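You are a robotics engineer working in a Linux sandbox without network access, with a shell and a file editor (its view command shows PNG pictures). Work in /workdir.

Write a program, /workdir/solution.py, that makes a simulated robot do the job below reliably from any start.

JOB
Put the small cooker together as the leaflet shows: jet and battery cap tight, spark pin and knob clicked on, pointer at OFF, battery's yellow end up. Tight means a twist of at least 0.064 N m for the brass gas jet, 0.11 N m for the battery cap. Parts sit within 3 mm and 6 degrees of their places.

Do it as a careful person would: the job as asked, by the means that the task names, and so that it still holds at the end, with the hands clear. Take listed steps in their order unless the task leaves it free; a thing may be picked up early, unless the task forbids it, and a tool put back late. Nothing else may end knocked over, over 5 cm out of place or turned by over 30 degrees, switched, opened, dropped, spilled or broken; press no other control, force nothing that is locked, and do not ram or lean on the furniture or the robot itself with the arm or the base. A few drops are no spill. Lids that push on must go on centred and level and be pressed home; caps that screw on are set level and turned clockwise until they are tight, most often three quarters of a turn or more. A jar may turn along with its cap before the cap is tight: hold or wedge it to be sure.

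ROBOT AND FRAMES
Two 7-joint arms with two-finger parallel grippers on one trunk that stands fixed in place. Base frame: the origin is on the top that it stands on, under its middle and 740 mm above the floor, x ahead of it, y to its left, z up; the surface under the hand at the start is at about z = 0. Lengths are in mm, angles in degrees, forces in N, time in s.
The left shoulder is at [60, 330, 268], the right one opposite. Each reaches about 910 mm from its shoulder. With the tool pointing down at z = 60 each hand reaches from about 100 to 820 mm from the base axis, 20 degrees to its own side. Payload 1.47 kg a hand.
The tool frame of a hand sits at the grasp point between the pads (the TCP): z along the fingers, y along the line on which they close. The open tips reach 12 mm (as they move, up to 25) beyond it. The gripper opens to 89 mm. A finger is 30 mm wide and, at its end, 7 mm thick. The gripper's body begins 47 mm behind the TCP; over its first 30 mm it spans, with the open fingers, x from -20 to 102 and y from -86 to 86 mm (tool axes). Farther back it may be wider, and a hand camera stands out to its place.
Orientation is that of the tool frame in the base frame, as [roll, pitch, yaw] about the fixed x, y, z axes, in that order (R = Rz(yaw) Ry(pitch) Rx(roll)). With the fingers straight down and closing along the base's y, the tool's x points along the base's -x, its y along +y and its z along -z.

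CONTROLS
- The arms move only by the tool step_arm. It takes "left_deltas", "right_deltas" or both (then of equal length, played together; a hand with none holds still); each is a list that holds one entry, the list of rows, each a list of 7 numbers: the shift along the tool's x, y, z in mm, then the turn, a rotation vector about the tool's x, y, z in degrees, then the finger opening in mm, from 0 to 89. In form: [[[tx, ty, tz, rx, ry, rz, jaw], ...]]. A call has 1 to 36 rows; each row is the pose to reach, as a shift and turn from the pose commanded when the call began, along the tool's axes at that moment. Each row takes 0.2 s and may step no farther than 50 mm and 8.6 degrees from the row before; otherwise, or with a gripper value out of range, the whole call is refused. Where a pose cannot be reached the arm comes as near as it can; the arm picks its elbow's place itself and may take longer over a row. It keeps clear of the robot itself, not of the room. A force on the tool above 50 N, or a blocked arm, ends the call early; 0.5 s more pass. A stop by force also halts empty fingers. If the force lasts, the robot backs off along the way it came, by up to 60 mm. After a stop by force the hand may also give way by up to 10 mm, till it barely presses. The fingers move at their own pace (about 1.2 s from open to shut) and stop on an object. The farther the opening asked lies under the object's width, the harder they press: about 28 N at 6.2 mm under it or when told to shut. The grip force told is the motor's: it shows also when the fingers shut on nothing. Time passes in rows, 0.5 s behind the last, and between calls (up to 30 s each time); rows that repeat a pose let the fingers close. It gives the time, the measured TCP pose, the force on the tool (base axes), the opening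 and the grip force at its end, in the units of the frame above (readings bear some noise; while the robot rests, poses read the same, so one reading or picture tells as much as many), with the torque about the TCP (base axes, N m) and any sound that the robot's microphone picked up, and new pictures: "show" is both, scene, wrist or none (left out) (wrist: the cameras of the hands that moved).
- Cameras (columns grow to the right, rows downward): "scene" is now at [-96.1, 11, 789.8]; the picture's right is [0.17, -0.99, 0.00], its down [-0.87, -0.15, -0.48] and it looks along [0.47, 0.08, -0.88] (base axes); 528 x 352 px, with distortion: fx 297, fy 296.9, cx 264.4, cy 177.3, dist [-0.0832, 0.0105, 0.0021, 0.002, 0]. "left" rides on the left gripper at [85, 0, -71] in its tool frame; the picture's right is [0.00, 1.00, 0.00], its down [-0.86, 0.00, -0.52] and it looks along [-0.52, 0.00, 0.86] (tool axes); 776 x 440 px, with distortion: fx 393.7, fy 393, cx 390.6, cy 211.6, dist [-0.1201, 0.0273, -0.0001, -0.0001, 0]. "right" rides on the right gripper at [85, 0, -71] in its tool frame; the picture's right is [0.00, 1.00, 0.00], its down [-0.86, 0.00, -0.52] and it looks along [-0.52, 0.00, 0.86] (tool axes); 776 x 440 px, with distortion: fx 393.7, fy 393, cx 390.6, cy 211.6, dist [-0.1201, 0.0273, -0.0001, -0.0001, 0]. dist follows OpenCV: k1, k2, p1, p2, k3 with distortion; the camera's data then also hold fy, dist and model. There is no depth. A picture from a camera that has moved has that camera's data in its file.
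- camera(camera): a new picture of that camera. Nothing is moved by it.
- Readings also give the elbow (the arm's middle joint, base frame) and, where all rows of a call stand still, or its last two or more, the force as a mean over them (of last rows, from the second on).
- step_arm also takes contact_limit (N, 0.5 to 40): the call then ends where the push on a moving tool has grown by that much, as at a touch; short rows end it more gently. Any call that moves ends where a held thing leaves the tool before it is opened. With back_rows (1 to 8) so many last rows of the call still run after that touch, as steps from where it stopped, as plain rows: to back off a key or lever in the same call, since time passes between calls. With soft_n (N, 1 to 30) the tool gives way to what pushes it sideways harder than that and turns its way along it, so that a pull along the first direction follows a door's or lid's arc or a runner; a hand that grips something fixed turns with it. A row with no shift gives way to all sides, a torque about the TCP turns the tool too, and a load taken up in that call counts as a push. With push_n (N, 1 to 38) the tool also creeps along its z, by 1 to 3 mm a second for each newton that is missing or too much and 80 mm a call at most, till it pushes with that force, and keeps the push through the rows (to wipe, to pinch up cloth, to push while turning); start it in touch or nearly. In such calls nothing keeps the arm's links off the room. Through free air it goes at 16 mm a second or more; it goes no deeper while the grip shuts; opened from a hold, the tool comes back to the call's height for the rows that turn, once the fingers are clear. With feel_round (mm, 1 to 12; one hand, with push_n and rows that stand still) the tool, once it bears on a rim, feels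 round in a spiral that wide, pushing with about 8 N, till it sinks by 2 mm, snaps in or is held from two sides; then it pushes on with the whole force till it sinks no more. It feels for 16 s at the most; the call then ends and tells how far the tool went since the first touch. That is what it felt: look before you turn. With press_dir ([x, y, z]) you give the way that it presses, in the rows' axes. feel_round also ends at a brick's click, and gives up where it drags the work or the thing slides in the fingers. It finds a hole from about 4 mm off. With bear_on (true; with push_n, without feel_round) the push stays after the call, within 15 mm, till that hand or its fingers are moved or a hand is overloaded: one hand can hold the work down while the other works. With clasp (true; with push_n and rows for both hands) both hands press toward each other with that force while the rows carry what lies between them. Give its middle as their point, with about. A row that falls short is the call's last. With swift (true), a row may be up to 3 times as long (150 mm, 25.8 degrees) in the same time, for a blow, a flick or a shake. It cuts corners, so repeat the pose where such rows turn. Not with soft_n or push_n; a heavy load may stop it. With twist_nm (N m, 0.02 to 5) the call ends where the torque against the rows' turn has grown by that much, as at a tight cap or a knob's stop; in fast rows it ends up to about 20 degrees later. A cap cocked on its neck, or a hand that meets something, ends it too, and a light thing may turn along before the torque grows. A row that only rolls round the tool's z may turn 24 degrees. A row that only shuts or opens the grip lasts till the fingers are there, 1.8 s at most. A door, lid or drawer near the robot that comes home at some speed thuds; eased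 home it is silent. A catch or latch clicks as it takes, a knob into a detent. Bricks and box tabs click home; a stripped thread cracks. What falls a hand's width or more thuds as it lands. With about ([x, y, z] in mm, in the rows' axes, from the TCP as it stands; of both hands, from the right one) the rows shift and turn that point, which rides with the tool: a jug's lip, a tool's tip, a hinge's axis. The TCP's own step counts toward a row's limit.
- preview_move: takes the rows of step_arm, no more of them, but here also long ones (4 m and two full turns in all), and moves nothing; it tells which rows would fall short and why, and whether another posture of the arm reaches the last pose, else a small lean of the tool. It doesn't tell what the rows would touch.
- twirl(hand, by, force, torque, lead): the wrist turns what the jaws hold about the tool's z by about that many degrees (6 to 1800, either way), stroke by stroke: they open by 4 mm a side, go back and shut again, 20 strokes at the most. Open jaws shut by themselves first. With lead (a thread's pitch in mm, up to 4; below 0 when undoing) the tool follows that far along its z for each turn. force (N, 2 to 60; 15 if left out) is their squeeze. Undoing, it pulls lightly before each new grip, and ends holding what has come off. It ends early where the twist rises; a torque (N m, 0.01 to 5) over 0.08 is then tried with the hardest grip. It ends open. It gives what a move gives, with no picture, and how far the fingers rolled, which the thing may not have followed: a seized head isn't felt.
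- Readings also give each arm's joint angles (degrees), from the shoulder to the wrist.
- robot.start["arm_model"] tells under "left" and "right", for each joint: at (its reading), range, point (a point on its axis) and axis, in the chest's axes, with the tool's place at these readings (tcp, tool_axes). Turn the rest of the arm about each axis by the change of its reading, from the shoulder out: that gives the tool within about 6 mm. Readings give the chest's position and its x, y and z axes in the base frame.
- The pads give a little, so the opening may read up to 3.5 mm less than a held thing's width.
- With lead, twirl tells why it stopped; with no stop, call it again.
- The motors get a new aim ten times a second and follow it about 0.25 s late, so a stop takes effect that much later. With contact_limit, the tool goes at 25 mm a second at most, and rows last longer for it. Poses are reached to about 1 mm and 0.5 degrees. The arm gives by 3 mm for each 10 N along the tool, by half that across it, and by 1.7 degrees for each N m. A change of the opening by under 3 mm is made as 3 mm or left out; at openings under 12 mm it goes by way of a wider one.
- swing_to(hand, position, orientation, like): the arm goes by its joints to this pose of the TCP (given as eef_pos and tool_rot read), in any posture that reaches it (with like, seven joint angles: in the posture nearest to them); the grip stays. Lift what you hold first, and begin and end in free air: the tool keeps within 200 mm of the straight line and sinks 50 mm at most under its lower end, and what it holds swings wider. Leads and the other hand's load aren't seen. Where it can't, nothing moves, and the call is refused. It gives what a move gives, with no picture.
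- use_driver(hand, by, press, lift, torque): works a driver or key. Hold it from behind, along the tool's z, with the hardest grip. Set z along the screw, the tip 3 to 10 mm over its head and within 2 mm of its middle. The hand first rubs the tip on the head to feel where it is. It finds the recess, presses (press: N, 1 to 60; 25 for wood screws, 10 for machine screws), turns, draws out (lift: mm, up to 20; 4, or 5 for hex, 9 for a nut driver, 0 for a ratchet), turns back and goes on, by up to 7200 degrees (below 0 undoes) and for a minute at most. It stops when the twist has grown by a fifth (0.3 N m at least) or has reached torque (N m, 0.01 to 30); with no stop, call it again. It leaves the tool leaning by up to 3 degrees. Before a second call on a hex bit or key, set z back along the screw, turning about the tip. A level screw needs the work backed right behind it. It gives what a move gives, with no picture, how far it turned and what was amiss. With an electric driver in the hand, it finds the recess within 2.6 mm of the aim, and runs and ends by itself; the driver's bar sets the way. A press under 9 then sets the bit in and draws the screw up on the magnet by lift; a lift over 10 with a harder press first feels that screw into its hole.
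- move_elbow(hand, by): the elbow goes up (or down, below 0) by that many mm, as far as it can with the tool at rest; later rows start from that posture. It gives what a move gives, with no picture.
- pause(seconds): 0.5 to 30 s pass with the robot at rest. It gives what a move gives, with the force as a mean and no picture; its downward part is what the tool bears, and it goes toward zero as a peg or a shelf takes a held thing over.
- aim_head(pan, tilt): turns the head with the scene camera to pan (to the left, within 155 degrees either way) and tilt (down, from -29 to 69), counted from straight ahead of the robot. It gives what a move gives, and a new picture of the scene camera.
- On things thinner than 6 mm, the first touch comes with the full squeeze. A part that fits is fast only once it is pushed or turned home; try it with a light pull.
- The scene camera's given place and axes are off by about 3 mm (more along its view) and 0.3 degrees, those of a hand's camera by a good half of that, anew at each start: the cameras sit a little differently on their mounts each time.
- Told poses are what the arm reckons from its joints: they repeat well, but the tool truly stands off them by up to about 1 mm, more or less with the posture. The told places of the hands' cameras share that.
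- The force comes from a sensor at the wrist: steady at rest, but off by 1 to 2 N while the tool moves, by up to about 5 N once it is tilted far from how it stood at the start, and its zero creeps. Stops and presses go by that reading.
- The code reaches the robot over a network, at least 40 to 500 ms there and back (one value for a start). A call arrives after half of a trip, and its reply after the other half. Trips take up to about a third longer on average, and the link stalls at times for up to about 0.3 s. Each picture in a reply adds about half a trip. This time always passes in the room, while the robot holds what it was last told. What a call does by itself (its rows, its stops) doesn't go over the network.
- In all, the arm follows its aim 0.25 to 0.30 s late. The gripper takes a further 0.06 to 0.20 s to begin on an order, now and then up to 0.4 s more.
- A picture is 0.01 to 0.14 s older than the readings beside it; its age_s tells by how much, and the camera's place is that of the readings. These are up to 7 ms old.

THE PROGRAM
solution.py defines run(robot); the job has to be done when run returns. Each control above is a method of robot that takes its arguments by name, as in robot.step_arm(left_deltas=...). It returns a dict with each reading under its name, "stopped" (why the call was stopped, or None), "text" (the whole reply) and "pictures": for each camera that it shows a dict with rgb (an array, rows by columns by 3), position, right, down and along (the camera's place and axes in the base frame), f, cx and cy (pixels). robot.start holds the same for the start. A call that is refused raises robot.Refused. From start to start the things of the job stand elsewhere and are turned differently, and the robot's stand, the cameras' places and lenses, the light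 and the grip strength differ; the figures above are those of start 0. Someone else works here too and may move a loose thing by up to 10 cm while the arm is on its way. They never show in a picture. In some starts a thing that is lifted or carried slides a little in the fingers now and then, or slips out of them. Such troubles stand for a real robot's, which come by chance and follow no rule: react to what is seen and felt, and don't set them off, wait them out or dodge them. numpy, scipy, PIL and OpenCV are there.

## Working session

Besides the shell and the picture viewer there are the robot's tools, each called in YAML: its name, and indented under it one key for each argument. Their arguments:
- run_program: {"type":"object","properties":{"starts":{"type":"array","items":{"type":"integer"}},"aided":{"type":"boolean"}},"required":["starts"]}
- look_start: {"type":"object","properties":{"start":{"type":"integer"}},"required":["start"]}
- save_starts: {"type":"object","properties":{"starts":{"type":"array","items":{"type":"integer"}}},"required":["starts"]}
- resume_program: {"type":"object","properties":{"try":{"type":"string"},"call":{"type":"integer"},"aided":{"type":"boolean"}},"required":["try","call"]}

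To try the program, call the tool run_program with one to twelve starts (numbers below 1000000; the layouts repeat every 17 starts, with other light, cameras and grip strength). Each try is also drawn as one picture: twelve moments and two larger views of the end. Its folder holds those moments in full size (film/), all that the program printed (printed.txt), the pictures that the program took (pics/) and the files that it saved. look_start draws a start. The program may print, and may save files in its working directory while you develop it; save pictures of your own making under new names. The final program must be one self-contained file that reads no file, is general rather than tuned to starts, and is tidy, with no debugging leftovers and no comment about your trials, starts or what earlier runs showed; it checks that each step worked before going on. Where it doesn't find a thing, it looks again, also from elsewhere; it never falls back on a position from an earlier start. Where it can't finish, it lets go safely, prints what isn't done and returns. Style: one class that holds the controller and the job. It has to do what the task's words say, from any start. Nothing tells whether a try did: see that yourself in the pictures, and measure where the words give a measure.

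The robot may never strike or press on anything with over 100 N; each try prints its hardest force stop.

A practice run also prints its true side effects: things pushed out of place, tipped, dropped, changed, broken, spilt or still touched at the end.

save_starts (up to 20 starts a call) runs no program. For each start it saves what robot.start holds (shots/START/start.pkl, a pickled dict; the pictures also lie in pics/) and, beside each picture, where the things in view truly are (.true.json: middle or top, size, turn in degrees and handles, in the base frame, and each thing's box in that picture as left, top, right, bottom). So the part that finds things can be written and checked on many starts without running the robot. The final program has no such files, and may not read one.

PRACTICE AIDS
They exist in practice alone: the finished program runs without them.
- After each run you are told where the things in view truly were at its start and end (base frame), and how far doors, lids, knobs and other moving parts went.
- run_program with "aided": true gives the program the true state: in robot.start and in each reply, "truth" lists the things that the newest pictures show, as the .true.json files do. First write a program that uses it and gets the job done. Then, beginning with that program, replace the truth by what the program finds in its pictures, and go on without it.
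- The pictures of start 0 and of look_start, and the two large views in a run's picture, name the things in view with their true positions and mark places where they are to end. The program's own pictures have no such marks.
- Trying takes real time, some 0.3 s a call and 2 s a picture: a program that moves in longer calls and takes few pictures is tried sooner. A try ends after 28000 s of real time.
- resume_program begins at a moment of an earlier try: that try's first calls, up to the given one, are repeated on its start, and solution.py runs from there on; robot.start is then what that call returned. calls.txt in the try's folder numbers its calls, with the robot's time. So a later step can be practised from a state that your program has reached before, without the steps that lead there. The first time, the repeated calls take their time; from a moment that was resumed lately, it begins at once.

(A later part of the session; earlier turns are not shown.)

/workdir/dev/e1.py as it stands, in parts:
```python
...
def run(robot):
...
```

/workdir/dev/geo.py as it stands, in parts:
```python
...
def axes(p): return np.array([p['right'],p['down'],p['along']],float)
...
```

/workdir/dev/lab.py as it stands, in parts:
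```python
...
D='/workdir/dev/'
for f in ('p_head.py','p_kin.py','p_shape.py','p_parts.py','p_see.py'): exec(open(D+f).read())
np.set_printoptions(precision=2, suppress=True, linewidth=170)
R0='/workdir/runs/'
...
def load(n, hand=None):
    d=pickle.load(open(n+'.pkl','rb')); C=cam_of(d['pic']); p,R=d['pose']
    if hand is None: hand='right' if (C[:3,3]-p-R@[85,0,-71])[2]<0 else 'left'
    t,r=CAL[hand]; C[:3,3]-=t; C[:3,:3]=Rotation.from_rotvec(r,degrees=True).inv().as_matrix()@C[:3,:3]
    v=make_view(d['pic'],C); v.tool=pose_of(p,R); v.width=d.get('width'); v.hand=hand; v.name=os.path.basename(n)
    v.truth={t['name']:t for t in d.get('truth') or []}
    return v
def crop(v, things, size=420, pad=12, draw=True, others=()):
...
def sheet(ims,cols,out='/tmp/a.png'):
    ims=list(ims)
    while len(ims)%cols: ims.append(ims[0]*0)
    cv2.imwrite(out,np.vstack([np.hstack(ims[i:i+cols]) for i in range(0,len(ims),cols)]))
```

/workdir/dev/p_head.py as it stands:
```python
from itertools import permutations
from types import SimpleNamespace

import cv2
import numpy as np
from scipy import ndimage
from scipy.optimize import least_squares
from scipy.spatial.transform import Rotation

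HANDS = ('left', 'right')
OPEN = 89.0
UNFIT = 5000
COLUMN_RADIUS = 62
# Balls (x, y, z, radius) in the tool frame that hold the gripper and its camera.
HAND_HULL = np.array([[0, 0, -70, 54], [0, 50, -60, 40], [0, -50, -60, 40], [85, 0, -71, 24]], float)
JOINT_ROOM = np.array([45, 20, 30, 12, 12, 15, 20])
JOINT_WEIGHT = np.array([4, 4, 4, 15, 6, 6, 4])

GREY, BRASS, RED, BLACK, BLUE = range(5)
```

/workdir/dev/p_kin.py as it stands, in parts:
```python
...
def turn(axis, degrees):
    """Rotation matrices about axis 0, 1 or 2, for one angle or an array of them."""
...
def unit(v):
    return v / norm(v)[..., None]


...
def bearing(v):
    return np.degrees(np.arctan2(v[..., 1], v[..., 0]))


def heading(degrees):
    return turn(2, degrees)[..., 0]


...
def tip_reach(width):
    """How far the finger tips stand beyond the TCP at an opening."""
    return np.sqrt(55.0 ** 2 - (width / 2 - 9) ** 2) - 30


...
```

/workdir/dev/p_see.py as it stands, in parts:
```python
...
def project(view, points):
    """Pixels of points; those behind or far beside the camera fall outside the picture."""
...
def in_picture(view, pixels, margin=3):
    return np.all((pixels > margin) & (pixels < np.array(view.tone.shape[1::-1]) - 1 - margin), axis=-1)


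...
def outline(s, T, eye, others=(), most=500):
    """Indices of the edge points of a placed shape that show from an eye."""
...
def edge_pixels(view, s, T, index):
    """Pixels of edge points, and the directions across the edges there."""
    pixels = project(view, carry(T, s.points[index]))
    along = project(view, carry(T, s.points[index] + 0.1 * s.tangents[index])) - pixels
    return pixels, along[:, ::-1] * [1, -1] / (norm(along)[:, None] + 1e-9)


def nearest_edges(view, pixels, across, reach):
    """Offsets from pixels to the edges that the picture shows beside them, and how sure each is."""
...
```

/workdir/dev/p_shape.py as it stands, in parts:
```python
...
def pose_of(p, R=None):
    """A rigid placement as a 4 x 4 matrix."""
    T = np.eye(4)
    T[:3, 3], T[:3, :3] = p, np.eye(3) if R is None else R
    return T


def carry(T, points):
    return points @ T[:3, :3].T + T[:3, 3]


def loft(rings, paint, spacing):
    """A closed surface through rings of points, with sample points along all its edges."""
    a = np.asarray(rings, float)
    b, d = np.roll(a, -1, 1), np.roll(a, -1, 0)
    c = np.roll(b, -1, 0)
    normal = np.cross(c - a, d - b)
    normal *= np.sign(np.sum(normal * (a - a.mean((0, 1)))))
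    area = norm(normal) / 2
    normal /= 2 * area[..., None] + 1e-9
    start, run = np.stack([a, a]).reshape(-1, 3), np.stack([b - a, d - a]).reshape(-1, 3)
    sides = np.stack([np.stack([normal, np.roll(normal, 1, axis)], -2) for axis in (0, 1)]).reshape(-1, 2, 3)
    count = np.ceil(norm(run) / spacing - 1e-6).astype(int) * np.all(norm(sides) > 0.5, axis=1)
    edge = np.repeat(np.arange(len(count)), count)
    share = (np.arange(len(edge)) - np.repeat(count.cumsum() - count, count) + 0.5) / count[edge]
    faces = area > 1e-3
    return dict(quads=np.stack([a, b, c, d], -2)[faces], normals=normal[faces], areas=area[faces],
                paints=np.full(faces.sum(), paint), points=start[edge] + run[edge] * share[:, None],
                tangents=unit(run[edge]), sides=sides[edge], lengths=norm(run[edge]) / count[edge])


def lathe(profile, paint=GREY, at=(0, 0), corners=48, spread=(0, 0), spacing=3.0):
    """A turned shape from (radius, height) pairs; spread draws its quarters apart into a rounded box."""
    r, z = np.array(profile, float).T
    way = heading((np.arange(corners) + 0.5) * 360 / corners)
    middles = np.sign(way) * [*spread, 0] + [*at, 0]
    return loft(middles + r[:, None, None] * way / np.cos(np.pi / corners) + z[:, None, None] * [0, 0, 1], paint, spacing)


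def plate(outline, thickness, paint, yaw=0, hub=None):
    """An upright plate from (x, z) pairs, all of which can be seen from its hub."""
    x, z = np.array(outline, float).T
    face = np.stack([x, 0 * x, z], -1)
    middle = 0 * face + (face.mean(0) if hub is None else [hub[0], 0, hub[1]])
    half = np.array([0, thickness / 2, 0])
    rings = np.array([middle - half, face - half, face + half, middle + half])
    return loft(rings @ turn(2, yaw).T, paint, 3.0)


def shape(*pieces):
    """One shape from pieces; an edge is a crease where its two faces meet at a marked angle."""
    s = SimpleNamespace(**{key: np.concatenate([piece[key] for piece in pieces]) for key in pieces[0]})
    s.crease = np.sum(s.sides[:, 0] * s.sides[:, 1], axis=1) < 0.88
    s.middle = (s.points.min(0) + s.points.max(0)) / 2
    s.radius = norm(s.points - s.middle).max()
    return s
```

View /tmp/a.png

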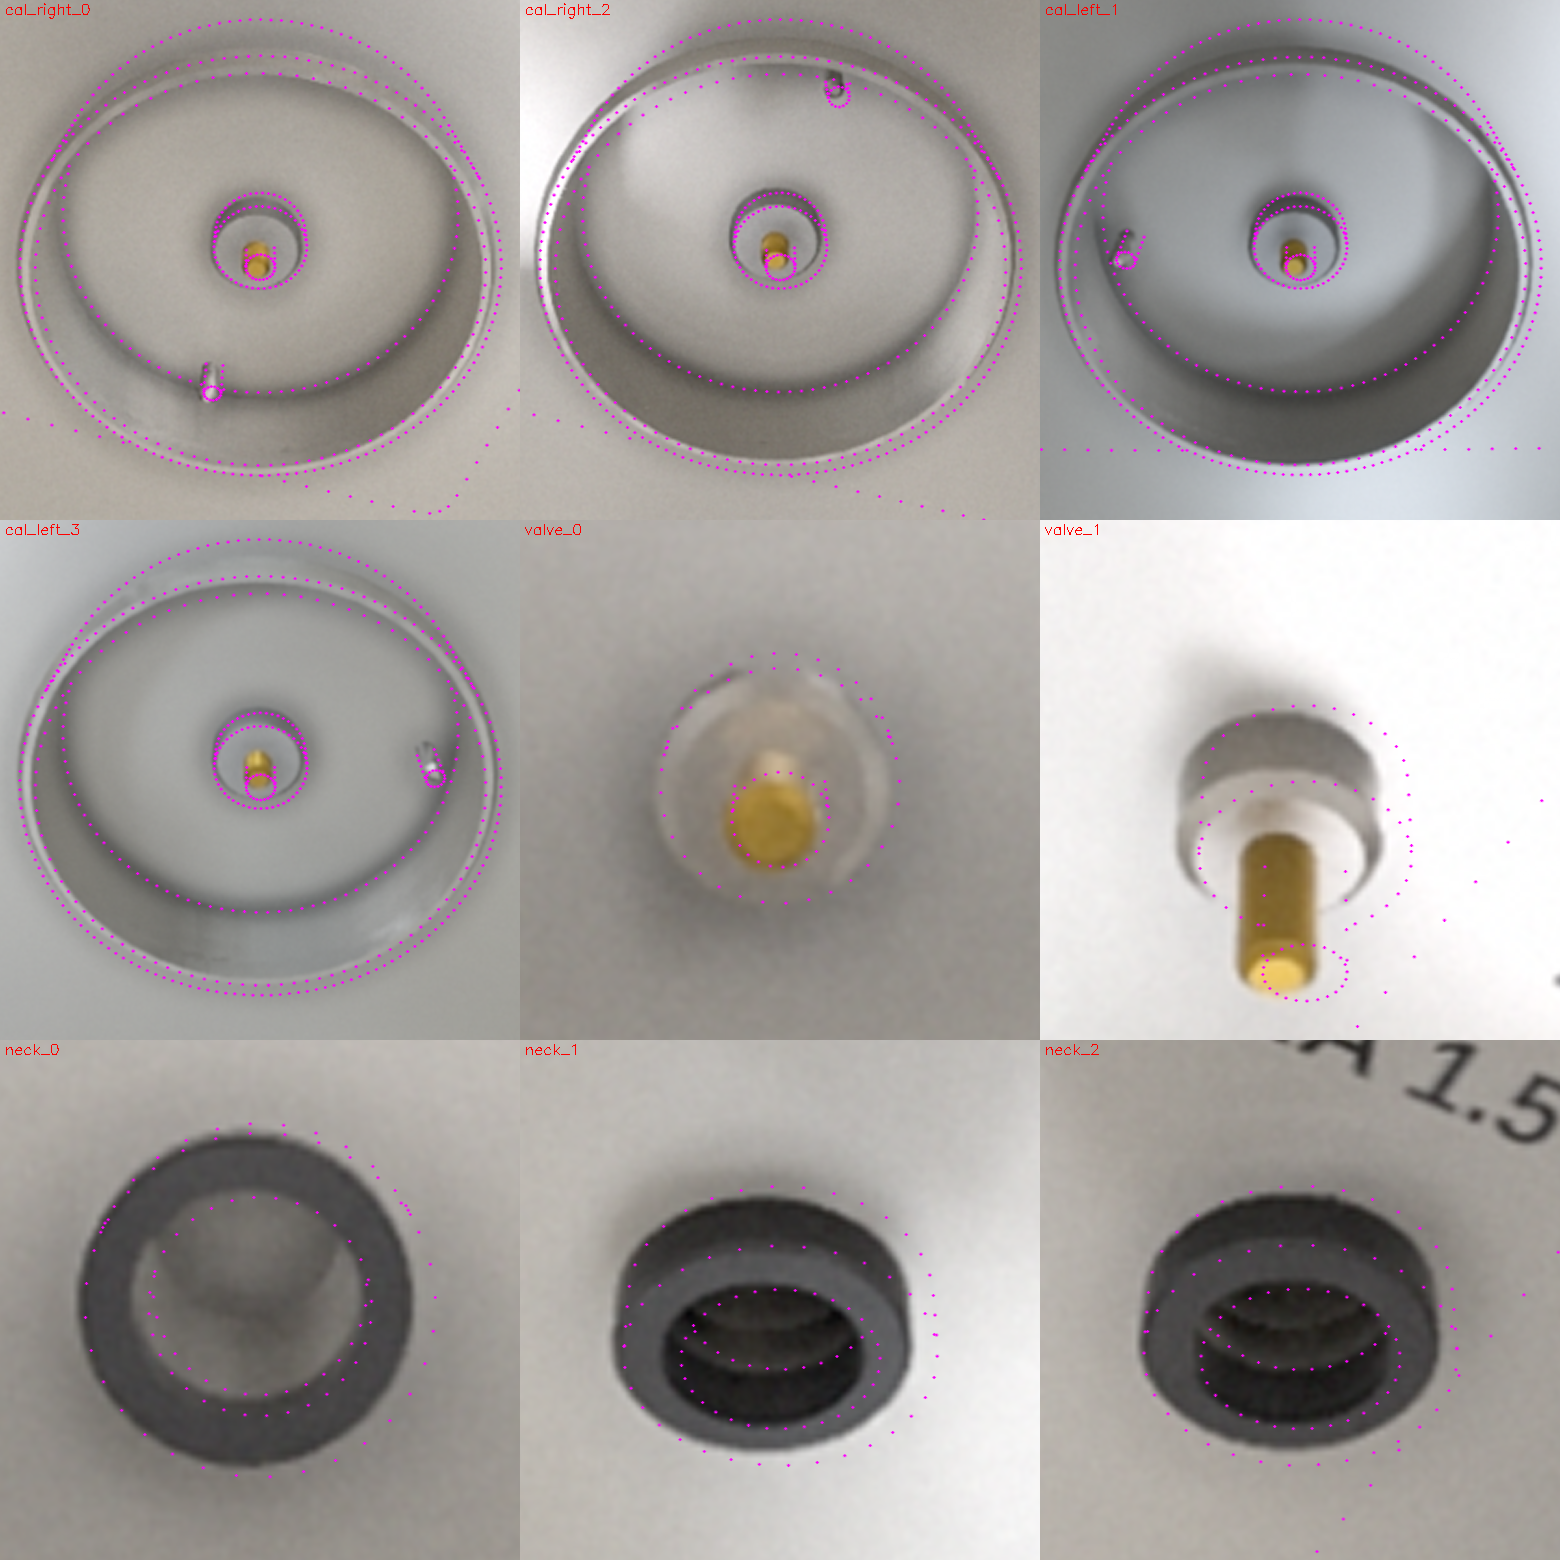

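```bash
cd /workdir/dev; python - <<'E'
s=open('p_shape.py').read()
a=s.index('def lathe('); b=s.index('def plate(')
s=s[:a]+'''def rings(profile, at=(0, 0), corners=48, spread=(0, 0)):
    """Rings from (radius, height) pairs; spread draws their quarters apart into rounded rectangles."""
    r, z = np.array(profile, float).T[..., None, None]
    way = heading((np.arange(corners) + 0.5) * 360 / corners)
    return np.sign(way) * [*spread, 0] + [*at, 0] + r * way / np.cos(np.pi / corners) + z * [0, 0, 1]


def lathe(profile, paint=GREY, **placing):
    return loft(rings(profile, **placing), paint)


'''+s[b:]
s=s.replace('def loft(rings, paint, spacing):','def loft(hoops, paint, spacing=3.0):').replace('a = np.asarray(rings, float)','a = np.asarray(hoops, float)')
s=s.replace('''    rings = np.array([middle - half, face - half, face + half, middle + half])
    return loft(rings @ turn(2, yaw).T, paint, 3.0)''','''    return loft(np.array([middle - half, face - half, face + half, middle + half]) @ turn(2, yaw).T, paint)''')
s=s.replace("tangents=unit(run[edge]),","edge=edge, share=share, start=start, run=run, tangents=unit(run[edge]),")
open('p_shape.py','w').write(s)
E
cat > p_parts.py <<'E'
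E
cat >> lab.py <<'E'

import copy
def remount(v, m):
    w=copy.copy(v); w.eye=v.eye+v.axes@m[:3]; w.axes=v.axes@Rotation.from_rotvec(m[3:6],degrees=True).as_matrix(); return w
def resample(pieces0, pieces):
    return np.concatenate([p['start'][p0['edge']]+p['run'][p0['edge']]*p0['share'][:,None] for p0,p in zip(pieces0,pieces)])
def dimfit(build, P, views, T, mounts, fixed=(), freecam=False, reaches=(3,2,1.5,1.5), wob=0.4, free_yaw=False, others=lambda v:(), pose_sd=3, zsd=0.3):
    """P: dict of dims. returns P, T, mounts"""
    keys=[k for k in P if k not in fixed]; P=dict(P); P0=dict(P); wobs=np.zeros((len(views),3))
    hands=sorted(mounts) if freecam else []
    for reach in reaches:
        pieces=build(P); s=shape(*pieces); dP=[(resample(pieces,build({**P,k:P[k]+0.01}))-s.points)/0.01 for k in keys]
        obs=[]
        for j,v in enumerate(views):
            w=remount(v,mounts[v.hand]); w.eye=w.eye+wobs[j]
            i=outline(s,T,w.eye,others(v),3000); px,ac=edge_pixels(w,s,T,i); ok=in_picture(w,px,6); i,px,ac=i[ok],px[ok],ac[ok]
            if not len(i): obs.append(None); continue
            off,sure=nearest_edges(w,px,ac,reach); ok=sure>0.4
            obs.append((i[ok],(px+off[:,None]*ac)[ok],ac[ok],sure[ok]*np.sqrt(np.minimum(1,s.lengths[i[ok]]/2))))
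        nk=len(keys)
        def unpack(x):
            T2=pose_of(T[:3,3]+x[nk:nk+3],turn(2,x[nk+3])@T[:3,:3]); m=dict(mounts)
            for n,h in enumerate(hands): m[h]=x[nk+4+6*n:nk+10+6*n]
            return T2,m,x[nk+4+6*len(hands):].reshape(-1,3)
        def res(x):
            T2,m,wb=unpack(x); pts=s.points+sum(d*a for d,a in zip(dP,x[:nk])); out=[]
            for j,(v,o) in enumerate(zip(views,obs)):
                if o is None: continue
                w=remount(v,m[v.hand]); w.eye=w.eye+wb[j]
                r=np.sum((project(w,carry(T2,pts[o[0]]))-o[1])*o[2],axis=1)/0.4
                out.append(0.5*o[3]*np.sign(r)*np.sqrt(np.log1p(r*r)))
            out+=[(x[:nk]+[P[k]-P0[k] for k in keys])/2,x[nk:nk+4]/[pose_sd,pose_sd,zsd,5 if free_yaw else 1e-3],wb.ravel()/wob]+[m[h]/[1.5,1.5,1.5,.3,.3,.3] for h in hands]
            return np.concatenate(out)
        x0=np.r_[np.zeros(nk+4),np.ravel([mounts[h] for h in hands]),wobs.ravel()]
        r=least_squares(res,x0,max_nfev=12); x=r.x; T,mounts,wobs=unpack(x)
        for k,a in zip(keys,x): P[k]+=a
    sd=np.sqrt(np.diag(np.linalg.inv(r.jac.T@r.jac)))
    print(' '.join('%s=%.2f(%.2f)'%(k,P[k],e) for k,e in zip(keys,sd))); print('pose',T[:3,3],bearing(T[:3,0]),'wob rms',np.sqrt((wobs**2).mean(0)))
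    if freecam: print(mounts, sd[nk+4:nk+10])
    out=[]
    for j,v in enumerate(views):
        w=remount(v,mounts[v.hand]); w.eye=w.eye+wobs[j]; out.append(w)
    return P,T,mounts,out,wobs
def sub(c,r,z0,z1):
    s=shape(lathe([(0,z0),(r,z0),(r,z1),(0,z1)],at=c)); s.crease[:]=False; s.sides[:]=0; return s
def jaws(width):
    y=width/2; t=tip_reach(width)
    return shape(*[loft([[(x,side*(y+yy),z) for x,yy in ((-17,-1),(17,-1),(17,k),(-17,k))] if k else [(0,side*(y+3),z)]*4 for z,k in ((t+1,0),(t+1,9),(t-22,14),(-25,22),(-50,50),(-50,0))],BLACK) for side in (1,-1)])
fing=lambda v:[(jaws(v.width or 89),v.tool)]
E
cat > t1.py <<'E'
from lab import *
T=pose_of([278.0,139.6,0],turn(2,-87))
vs=[load(R0+'023_start0/'+n) for n in ['cal_right_%d'%k for k in range(8)]+['cal_left_%d'%k for k in range(8)]+['valve_0','valve_1','valve_2','neck_0','neck_1','neck_2']]
def build(P):
    p=SimpleNamespace(**P)
    return [loft(np.concatenate([rings([(0,p.bz),(9,p.bz),(9,p.ez),(p.er,70)],at=(p.bx,0),spread=(p.sx,p.sy)),
      rings([(p.ro,70),(p.ro,p.rz),(p.ri,p.rz),(p.ri,p.fz),(p.br,p.fz),(p.br,p.bt-1),(p.br-1,p.bt),(0,p.bt)])]),GREY,6),
    lathe([(0, p.bt), (p.sr, p.bt), (p.sr, p.st-.5), (p.sr-.5,p.st), (0, p.st)], BRASS, corners=24),
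    lathe([(0, p.fz), (p.pr, p.fz), (p.pr, p.pt), (0, p.pt)], at=(p.px, p.py), corners=16),
    lathe([(0, 70), (p.vr, 70), (p.vr, p.vt-1),(p.vr-1,p.vt), (0, p.vt)], at=(p.vx, p.vy), corners=32),
    lathe([(0, p.vt), (p.kr, p.vt), (p.kr, p.kt-.6), (p.kr-.6,p.kt),(0, p.kt)], BRASS, at=(p.vx, p.vy), corners=24),
    lathe([(p.ni, 70), (p.no, 70), (p.no, p.nt), (p.ni, p.nt)], BLACK, at=(p.nx, p.ny), corners=32)]
P=dict(bz=8,ez=66,er=5,bx=45,sx=136,sy=96,ro=46.4,rz=77,ri=44,fz=50,br=10,bt=58,sr=2.8,st=65.5,pr=2,pt=62,px=0,py=37,vr=7.8,vt=78.5,vx=140,vy=-52.4,kr=3,kt=90,ni=7.6,no=11.5,nt=76.5,nx=140,ny=55)
m={'left':np.array([.5,0,0,0,0,0.]),'right':np.array([.5,0,0,0,0,0.])}
P,T,m,vs,wb=dimfit(build,P,vs,T,m,freecam=True,free_yaw=True,others=fing,wob=0.3,zsd=1)
print(wb)
BODY=shape(*build(P)); ims=[]
for v in (vs[0],vs[2],vs[9]): ims.append(crop(v,[(sub((0,0),45,60,80),T),(BODY,T)],520))
for v in vs[17:19]: ims.append(crop(v,[(sub((140,-52),12,70,90),T),(BODY,T)],520))
ims.append(crop(vs[20],[(sub((140,55),12,70,80),T),(BODY,T)],520))
for v in (vs[4],vs[13],vs[14]): ims.append(crop(v,[(BODY,T)],520,others=fing(v)))
sheet(ims,3)
E
time python t1.py
```

```text
bz=7.97(0.79) ez=66.35(0.12) er=7.12(0.06) bx=44.78(0.05) sx=135.42(0.12) sy=95.35(0.09) ro=46.46(0.04) rz=77.65(0.06) ri=44.93(0.04) fz=51.49(0.13) br=10.06(0.03) bt=58.32(0.08) sr=2.79(0.04) st=66.24(0.16) pr=1.77(0.06) pt=62.69(0.31) px=0.15(0.09) py=37.19(0.10) vr=7.60(0.05) vt=79.63(0.10) vx=140.29(0.12) vy=-52.39(0.07) kr=2.78(0.05) kt=91.20(0.12) ni=7.74(0.04) no=11.10(0.03) nt=77.41(0.07) nx=140.27(0.11) ny=54.88(0.06)
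pose [278.86 140.21  -1.06] -87.13083684122181 wob rms [0.22 0.27 0.14]
{'left': array([ 0.71,  0.35, -2.2 , -0.1 ,  0.11, -0.02]), 'right': array([ 0.58,  0.07, -1.62, -0.09,  0.16, -0.05])} [0.16 0.27 0.42 0.03 0.03 0.05]
[[-0.07  0.07 -0.09]
 [-0.16  0.14  0.01]
 [-0.22  0.18  0.07]
 [-0.21  0.36  0.03]
 [ 0.1  -0.09  0.01]
 [-0.35  0.17  0.23]
 [-0.24  0.07  0.02]
 [-0.03 -0.01 -0.  ]
 [ 0.39 -0.31 -0.15]
 [ 0.46 -0.06 -0.12]
 [ 0.3  -0.13 -0.05]
 [ 0.34 -0.4  -0.01]
 [ 0.03 -0.09  0.13]
 [ 0.07 -0.34  0.17]
 [-0.11 -0.42  0.06]
 [-0.08 -0.17  0.04]
 [-0.24  0.3  -0.16]
 [-0.1  -0.53  0.06]
 [-0.11  0.27  0.2 ]
 [ 0.14  0.44 -0.36]
 [-0.1   0.27 -0.21]
 [ 0.18  0.28  0.15]]
real	0m23.074s
user	0m34.281s
sys	0m0.514s
```

View /tmp/a.png

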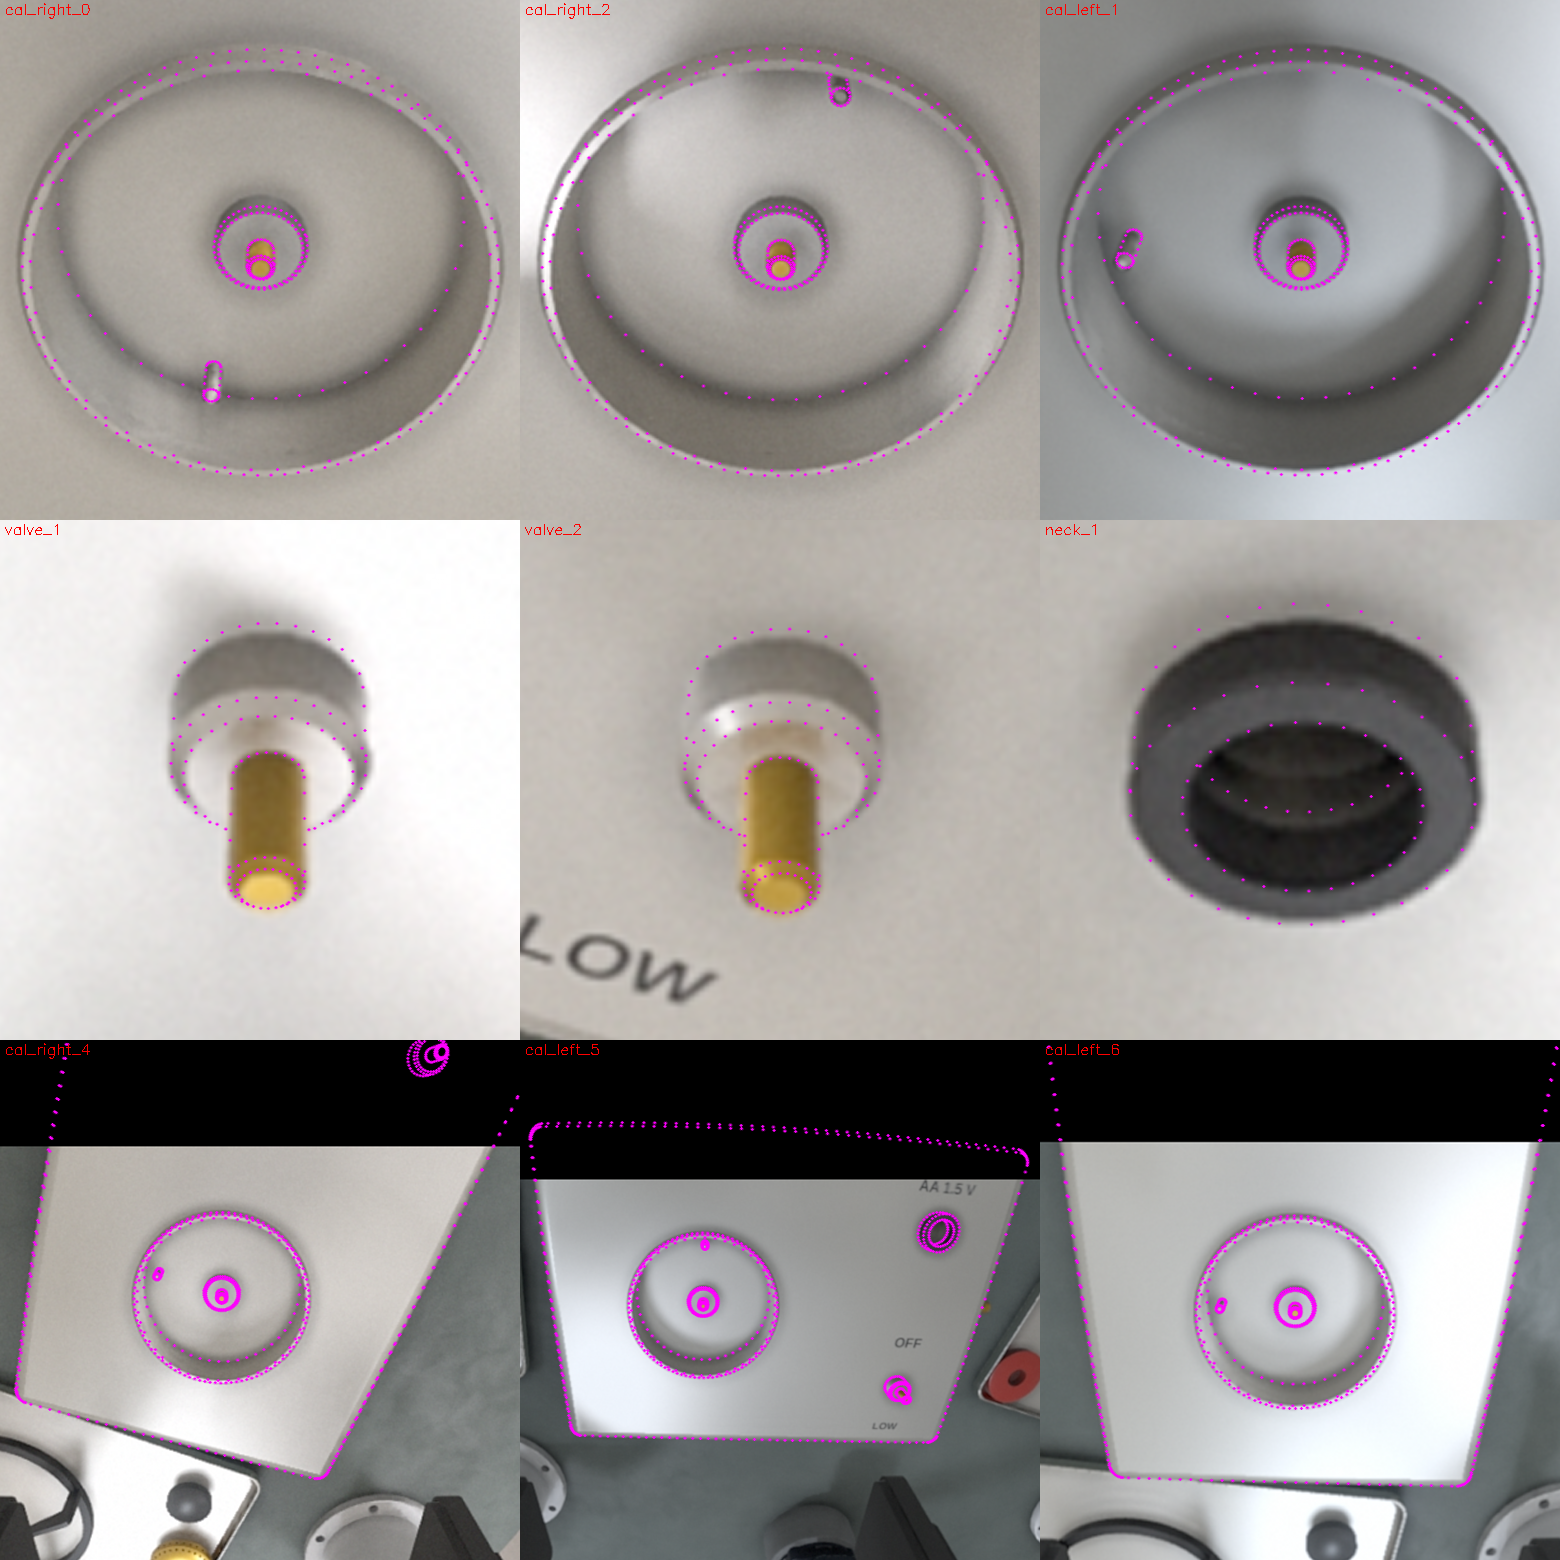

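```bash
cd /workdir/dev; cat > t2.py <<'E'
from lab import *
M={'left': np.array([ 0.71,  0.35, -2.2 , -0.1 ,  0.11, -0.02]), 'right': np.array([ 0.58,  0.07, -1.62, -0.09,  0.16, -0.05])}
a=lambda *n:[R0+'023_start0/'+k for k in n]; b=lambda *n:[R0+'004_start0/'+k for k in n]
NS=lambda f:(lambda P:f(SimpleNamespace(**P)))
J={
'jet':((263,-341,4),78,a('jet_0','jet_1','row_0','row_1','cap_1')+b('jet_31','jet_top','knob_31'),dict(h=7.5,hz=11,r=6.5,z=14.5,tr=2.8,tz=19),
  lambda p:[lathe([(0,0),(p.h,0),(p.h,p.hz),(0,p.hz)],BRASS,corners=6),lathe([(0,p.hz),(p.r,p.hz),(p.r,p.z),(p.tr,p.tz),(0,p.tz)],BRASS,corners=24)]),
'pin':((331,-356,4),78,a('pin_0','pin_1','row_0','row_1','bat_1')+b('pin_50','pin_50b','drip_45','drip_top'),dict(r=6,z=31,tr=2.5,tz=35.5,w=0.8),
  lambda p:[lathe([(0,0),(p.r,0),(p.r,p.z),(p.tr,p.tz),(0,p.tz)],corners=24),lathe([(0,p.tz),(p.w,p.tz),(p.w,43),(0,43)],corners=8)]),
'bat':((399.5,-371,4),0,a('bat_0','bat_1','row_1','pin_1','pin_0')+b('drip_45','drip_top'),dict(r=7,z=32,tz=49,n=2.7,hr=11,hz=12),
  lambda p:[lathe([(0,0),(p.r,0),(p.r,p.z),(0,p.z)],BLUE,corners=24),lathe([(0,p.z),(p.r,p.z),(p.r,p.tz),(0,p.tz)],BRASS,corners=24),lathe([(0,p.tz),(p.n,p.tz),(p.n,50),(0,50)],corners=16),lathe([(7.6,0),(p.hr,0),(p.hr,p.hz),(7.6,p.hz)],BLACK,corners=24)]),
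'cap':((199.5,-327.5,4),0,a('cap_1','row_0','jet_0','jet_1','knob_1')+b('knob_31','knob_top'),dict(r=16.2,z=22,tr=14,tz=24.5),
  lambda p:[lathe([(0,0),(p.r,0),(p.r,p.z),(p.tr,p.tz),(0,25)],BLACK)]),
'knob':((235,-258.5,4),38,a('knob_0','knob_1','row_0','cap_1')+b('knob_31','knob_top')+[R0+'017_start0/knob_pre',R0+'017_start0/col_pre'],dict(r=19,z=9.5,l=18,w=6,t=26,a=3,b=16.5,pw=1.7),
  lambda p:[lathe([(0,0),(p.r,0),(p.r,p.z),(0,p.z)],BLACK),plate([(-p.l,p.z),(p.l,p.z),(p.l,p.t),(-p.l,p.t)],2*p.w,BLACK),plate([(p.a,26),(p.b,26),(p.b,27),(p.a,27)],2*p.pw,GREY)]),
'collar':((223,-148,4),0,b('valve_55','tray_top','body_top')+[R0+'017_start0/col_pre']+a('sv_r0','sv_r1'),dict(r=26,z=7,tr=24.5,tz=9,i=8.5),
  lambda p:[lathe([(p.i,0),(p.r,0),(p.r,p.z),(p.tr,p.tz),(p.i,p.tz)],RED)]),
'cup':((225,508,4),0,a('cup_0','cup_1','row_2','fr_0')+b('cup_31','cup_top'),dict(s=16,sz=27,r=29,z=28,t=41,i=24,dz=34.5,b=10.5),
  lambda p:[lathe([(p.b,0),(p.s,0),(p.s,p.sz),(p.r,p.z),(p.r,p.t),(p.i,p.t),(p.i,p.dz),(p.b,p.dz)])]),
'fr':((222,401,4),0,a('fr_0','fr_1','crown_0','crown_1','cup_0')+b('fr_top','cup_top'),dict(s=23,sz=7,r=29,z=13,r2=24,z2=17,t=19,b=11),
  lambda p:[lathe([(p.b,0),(p.s,0),(p.s,p.sz),(p.r,p.sz),(p.r,p.z),(p.r2,p.z2),(p.b,p.t)],BRASS)]),
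'crown':((238,327,4),0,a('crown_0','crown_1','fr_0','fr_1')+b('fr_top')+[R0+'016_start0/fr_over',R0+'015_start0/cup_touch'],dict(s=10,sz=7,r=19,z=13,r2=12,z2=16),
  lambda p:[lathe([(0,0),(p.s,0),(p.s,p.sz),(p.r,p.sz),(p.r,p.z),(p.r2,p.z2),(0,17)],BLACK)]),
'drip':((380,-249,4),0,b('drip_45','drip_top','knob_31')+a('row_0','row_1','pin_1','bat_1','pin_0')+[R0+'016_start0/drip_pre'],dict(o=70,o2=67.5,f=4,i2=51,i=48.5,t=12,t2=12),
  lambda p:[lathe([(p.i,0),(p.o,0),(p.o,p.t),(p.o2,p.t),(p.o2,p.f),(p.i2,p.f),(p.i2,p.t2),(p.i,p.t2)])]),
'stand':((387,403,4),-92,a('stand_0','stand_1','row_2','sv_l0','sv_l1')+b('stand_31','stand_50','stand_top')+[R0+'021_start0/st_pre',R0+'021_start0/st_down'],dict(i=71,o=80,h=9,w=5,a=71,b=81,c=35,t=50,u=38,v=44),
  lambda p:[lathe([(p.i,0),(p.o,0),(p.o,p.h),(p.i,p.h)],BLACK)]+[plate([(p.a,p.h),(p.b,p.h),(p.b,p.t),(p.c,p.t),(p.c,p.v),(p.a,p.u)],p.w,BLACK,45+90*k,(76,45)) for k in range(4)]),
}
ims=[]
for n in sys.argv[1:]:
    p,yaw,files,P,f=J[n]; print('==',n)
    vs=[load(k) for k in files]; T=pose_of(p,turn(2,yaw))
    P,T,_,ws,wb=dimfit(NS(f),P,vs,T,M,others=fing,wob=0.3,free_yaw=n in('jet','knob','stand'),reaches=(4,3,2,1.5,1.5))
    s=shape(*NS(f)(P))
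    ims+=[crop(w,[(s,T)],390,8,others=fing(w)) for w in ws[:4]]
sheet(ims,4)
E
time python t2.py jet pin bat cap knob
```

```text
== jet
h=7.35(0.03) hz=11.96(0.15) r=6.75(0.04) z=14.95(0.15) tr=2.97(0.07) tz=19.09(0.18)
pose [ 263.27 -341.3     4.58] 77.86312105300559 wob rms [0.1  0.11 0.05]
== pin
r=5.95(0.04) z=31.19(0.25) tr=3.01(0.08) tz=35.83(0.18) w=-0.04(0.09)
pose [ 331.6  -356.09    4.9 ] 78.00000001440908 wob rms [0.11 0.21 0.06]
== bat
r=6.91(0.03) z=33.61(0.11) tz=48.39(0.12) n=2.64(0.05) hr=11.24(0.04) hz=13.61(0.15)
pose [ 400.14 -371.16    4.75] 3.2147123038455523e-07 wob rms [0.2  0.13 0.1 ]
== cap
r=16.72(0.05) z=19.36(0.52) tr=15.95(0.04) tz=23.07(0.12)
pose [ 199.7  -327.61    5.42] 3.449744161634225e-07 wob rms [0.13 0.11 0.09]
== knob
r=18.92(0.04) z=10.85(0.12) l=18.18(0.07) w=6.10(0.03) t=24.70(0.16) a=1.90(0.09) b=16.11(0.12) pw=1.52(0.03)
pose [ 235.04 -258.46    5.  ] 37.745607667799405 wob rms [0.15 0.1  0.11]
real	0m7.800s
user	0m13.542s
sys	0m0.219s
```

View /tmp/a.png

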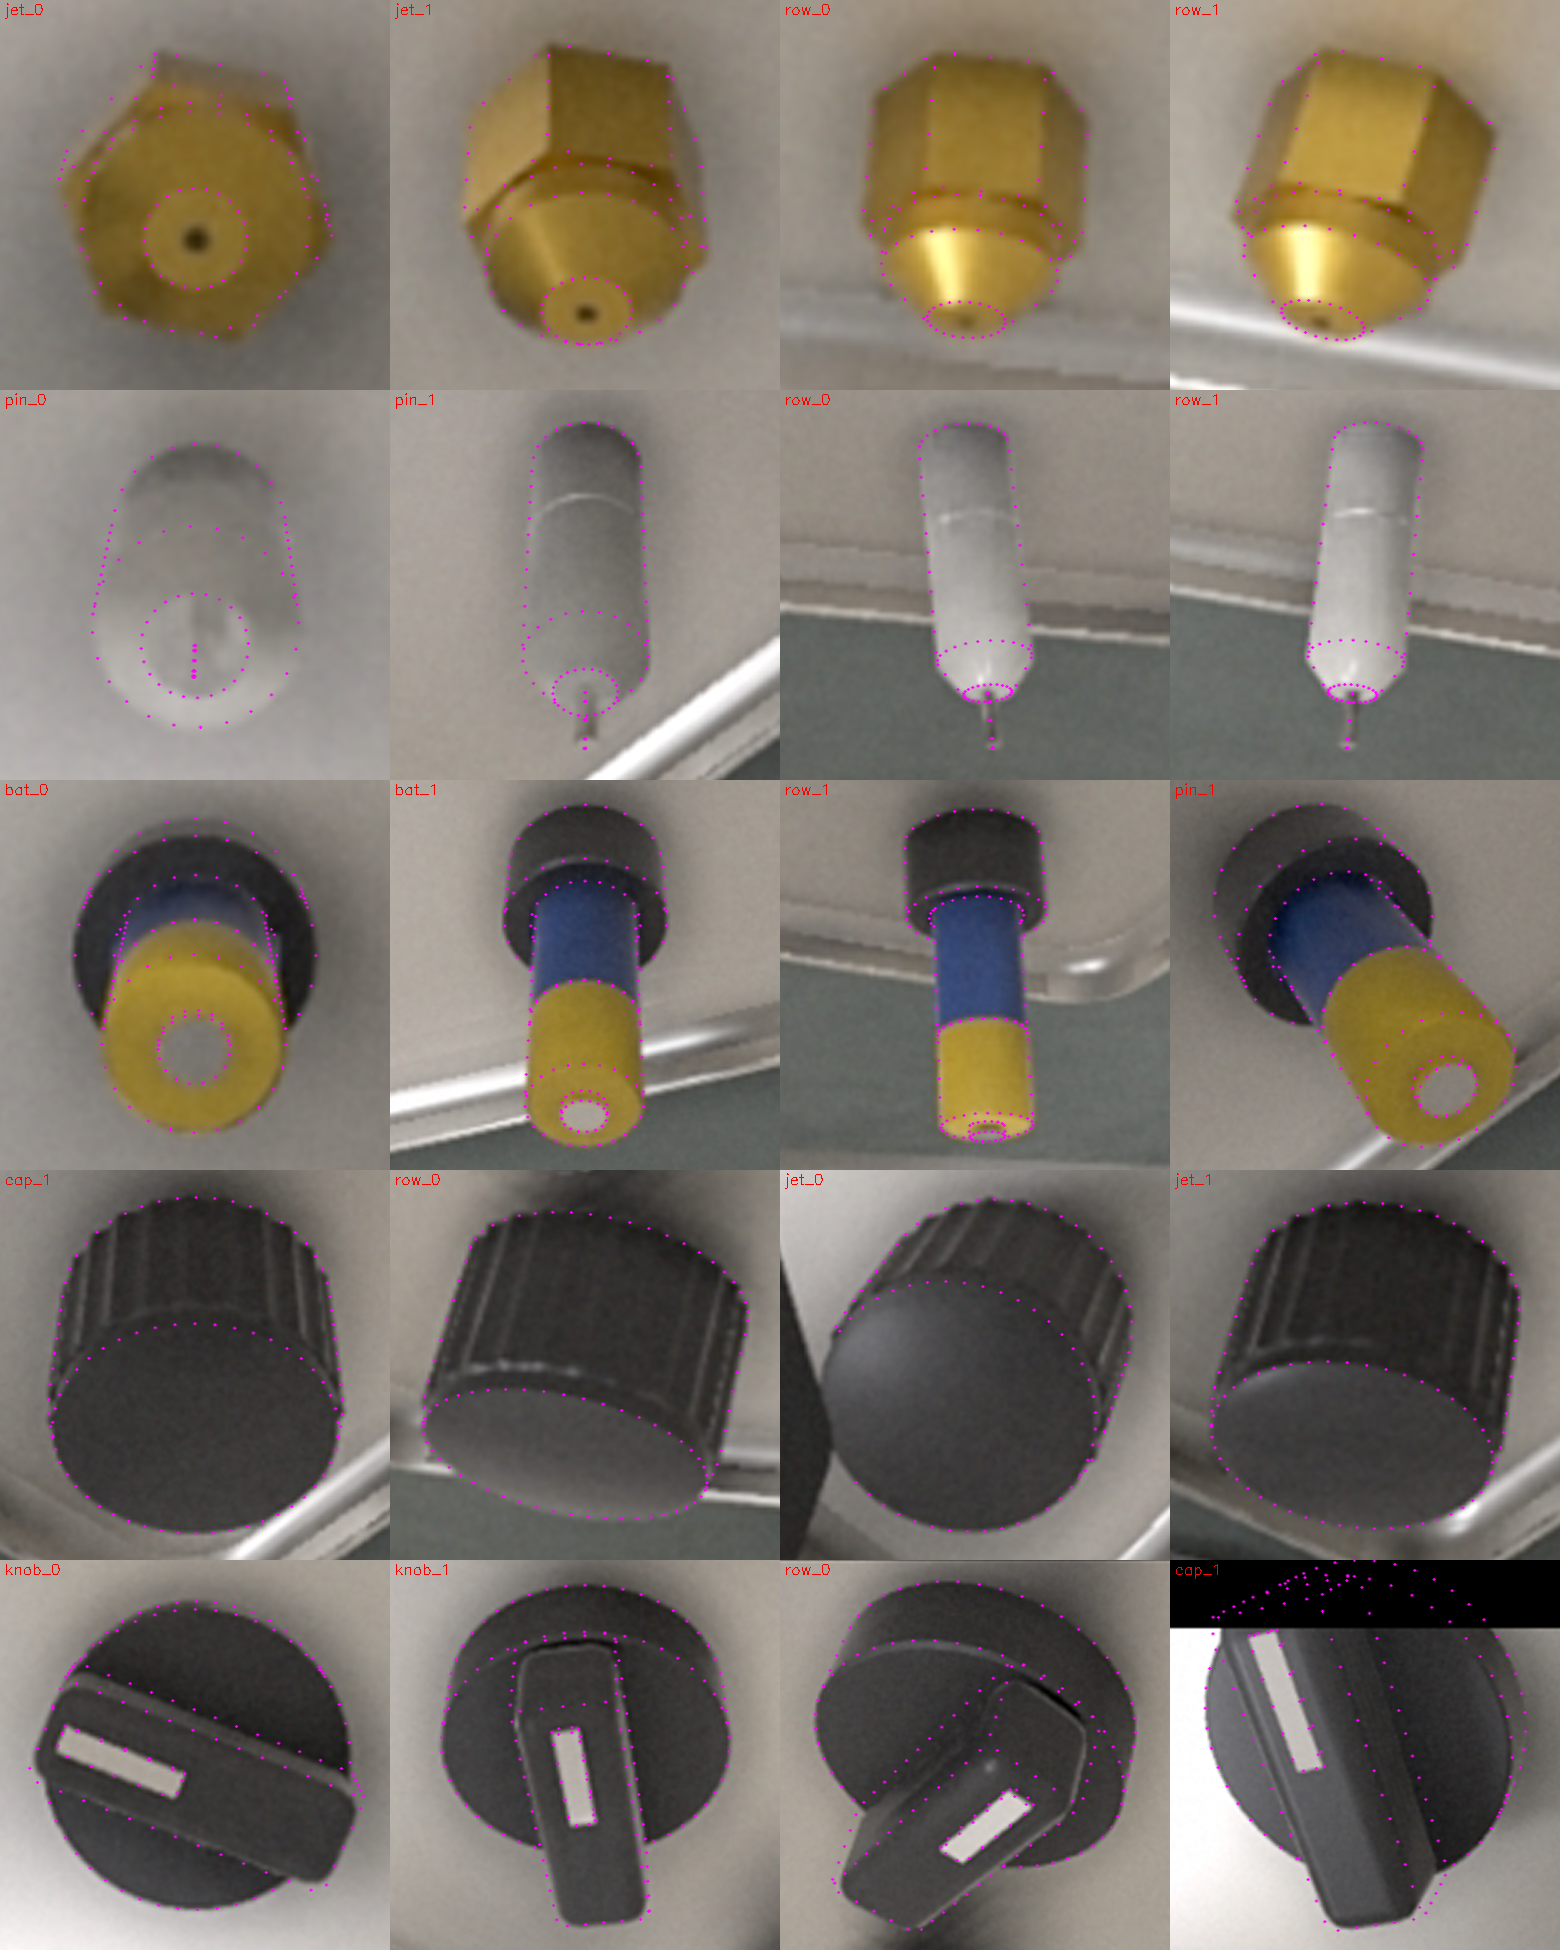

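```bash
cd /workdir/dev; python t2.py collar cup fr crown drip stand; python -c "
import cv2; im=cv2.imread('/tmp/a.png'); cv2.imwrite('/tmp/a.png',cv2.resize(im,None,fx=.85,fy=.85,interpolation=cv2.INTER_AREA))"
```

```text
== collar
r=25.84(0.08) z=6.93(1.88) tr=25.97(0.04) tz=8.14(0.18) i=8.71(0.08)
pose [ 223.34 -148.      4.48] 2.644369080186168e-07 wob rms [0.43 0.27 0.14]
== cup
s=17.00(0.11) sz=27.00(2.00) r=29.15(0.04) z=28.84(0.29) t=40.67(0.27) i=24.24(0.04) dz=33.71(0.28) b=10.87(0.04)
pose [224.27 507.97   5.21] -1.8496987072399703e-06 wob rms [0.46 0.12 0.28]
== fr
s=23.69(0.52) sz=4.84(0.31) r=28.80(0.04) z=17.96(0.25) r2=24.24(0.13) z2=16.50(0.35) t=22.03(0.25) b=10.80(0.04)
pose [221.56 400.32   3.93] 9.21442516139248e-07 wob rms [0.43 0.55 0.17]
== crown
s=11.98(0.45) sz=8.16(0.37) r=18.85(0.04) z=16.13(0.35) r2=12.00(2.00) z2=16.00(2.00)
pose [237.85 327.15   4.38] -3.025184311653993e-07 wob rms [0.38 0.39 0.12]
== drip
o=70.08(0.07) o2=68.49(0.07) f=4.09(0.08) i2=50.58(0.05) i=48.79(0.05) t=13.92(0.07) t2=13.91(0.06)
pose [ 380.45 -248.99    2.6 ] 4.5459180857131837e-07 wob rms [0.26 0.18 0.13]
== stand
i=71.84(0.05) o=79.60(0.05) h=9.53(0.05) w=4.55(0.03) a=72.23(0.07) b=82.53(0.06) c=34.37(0.07) t=49.12(0.07) u=33.11(0.14) v=41.34(0.13)
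pose [385.84 402.86   5.45] -92.27723162240558 wob rms [0.77 0.33 0.46]
```

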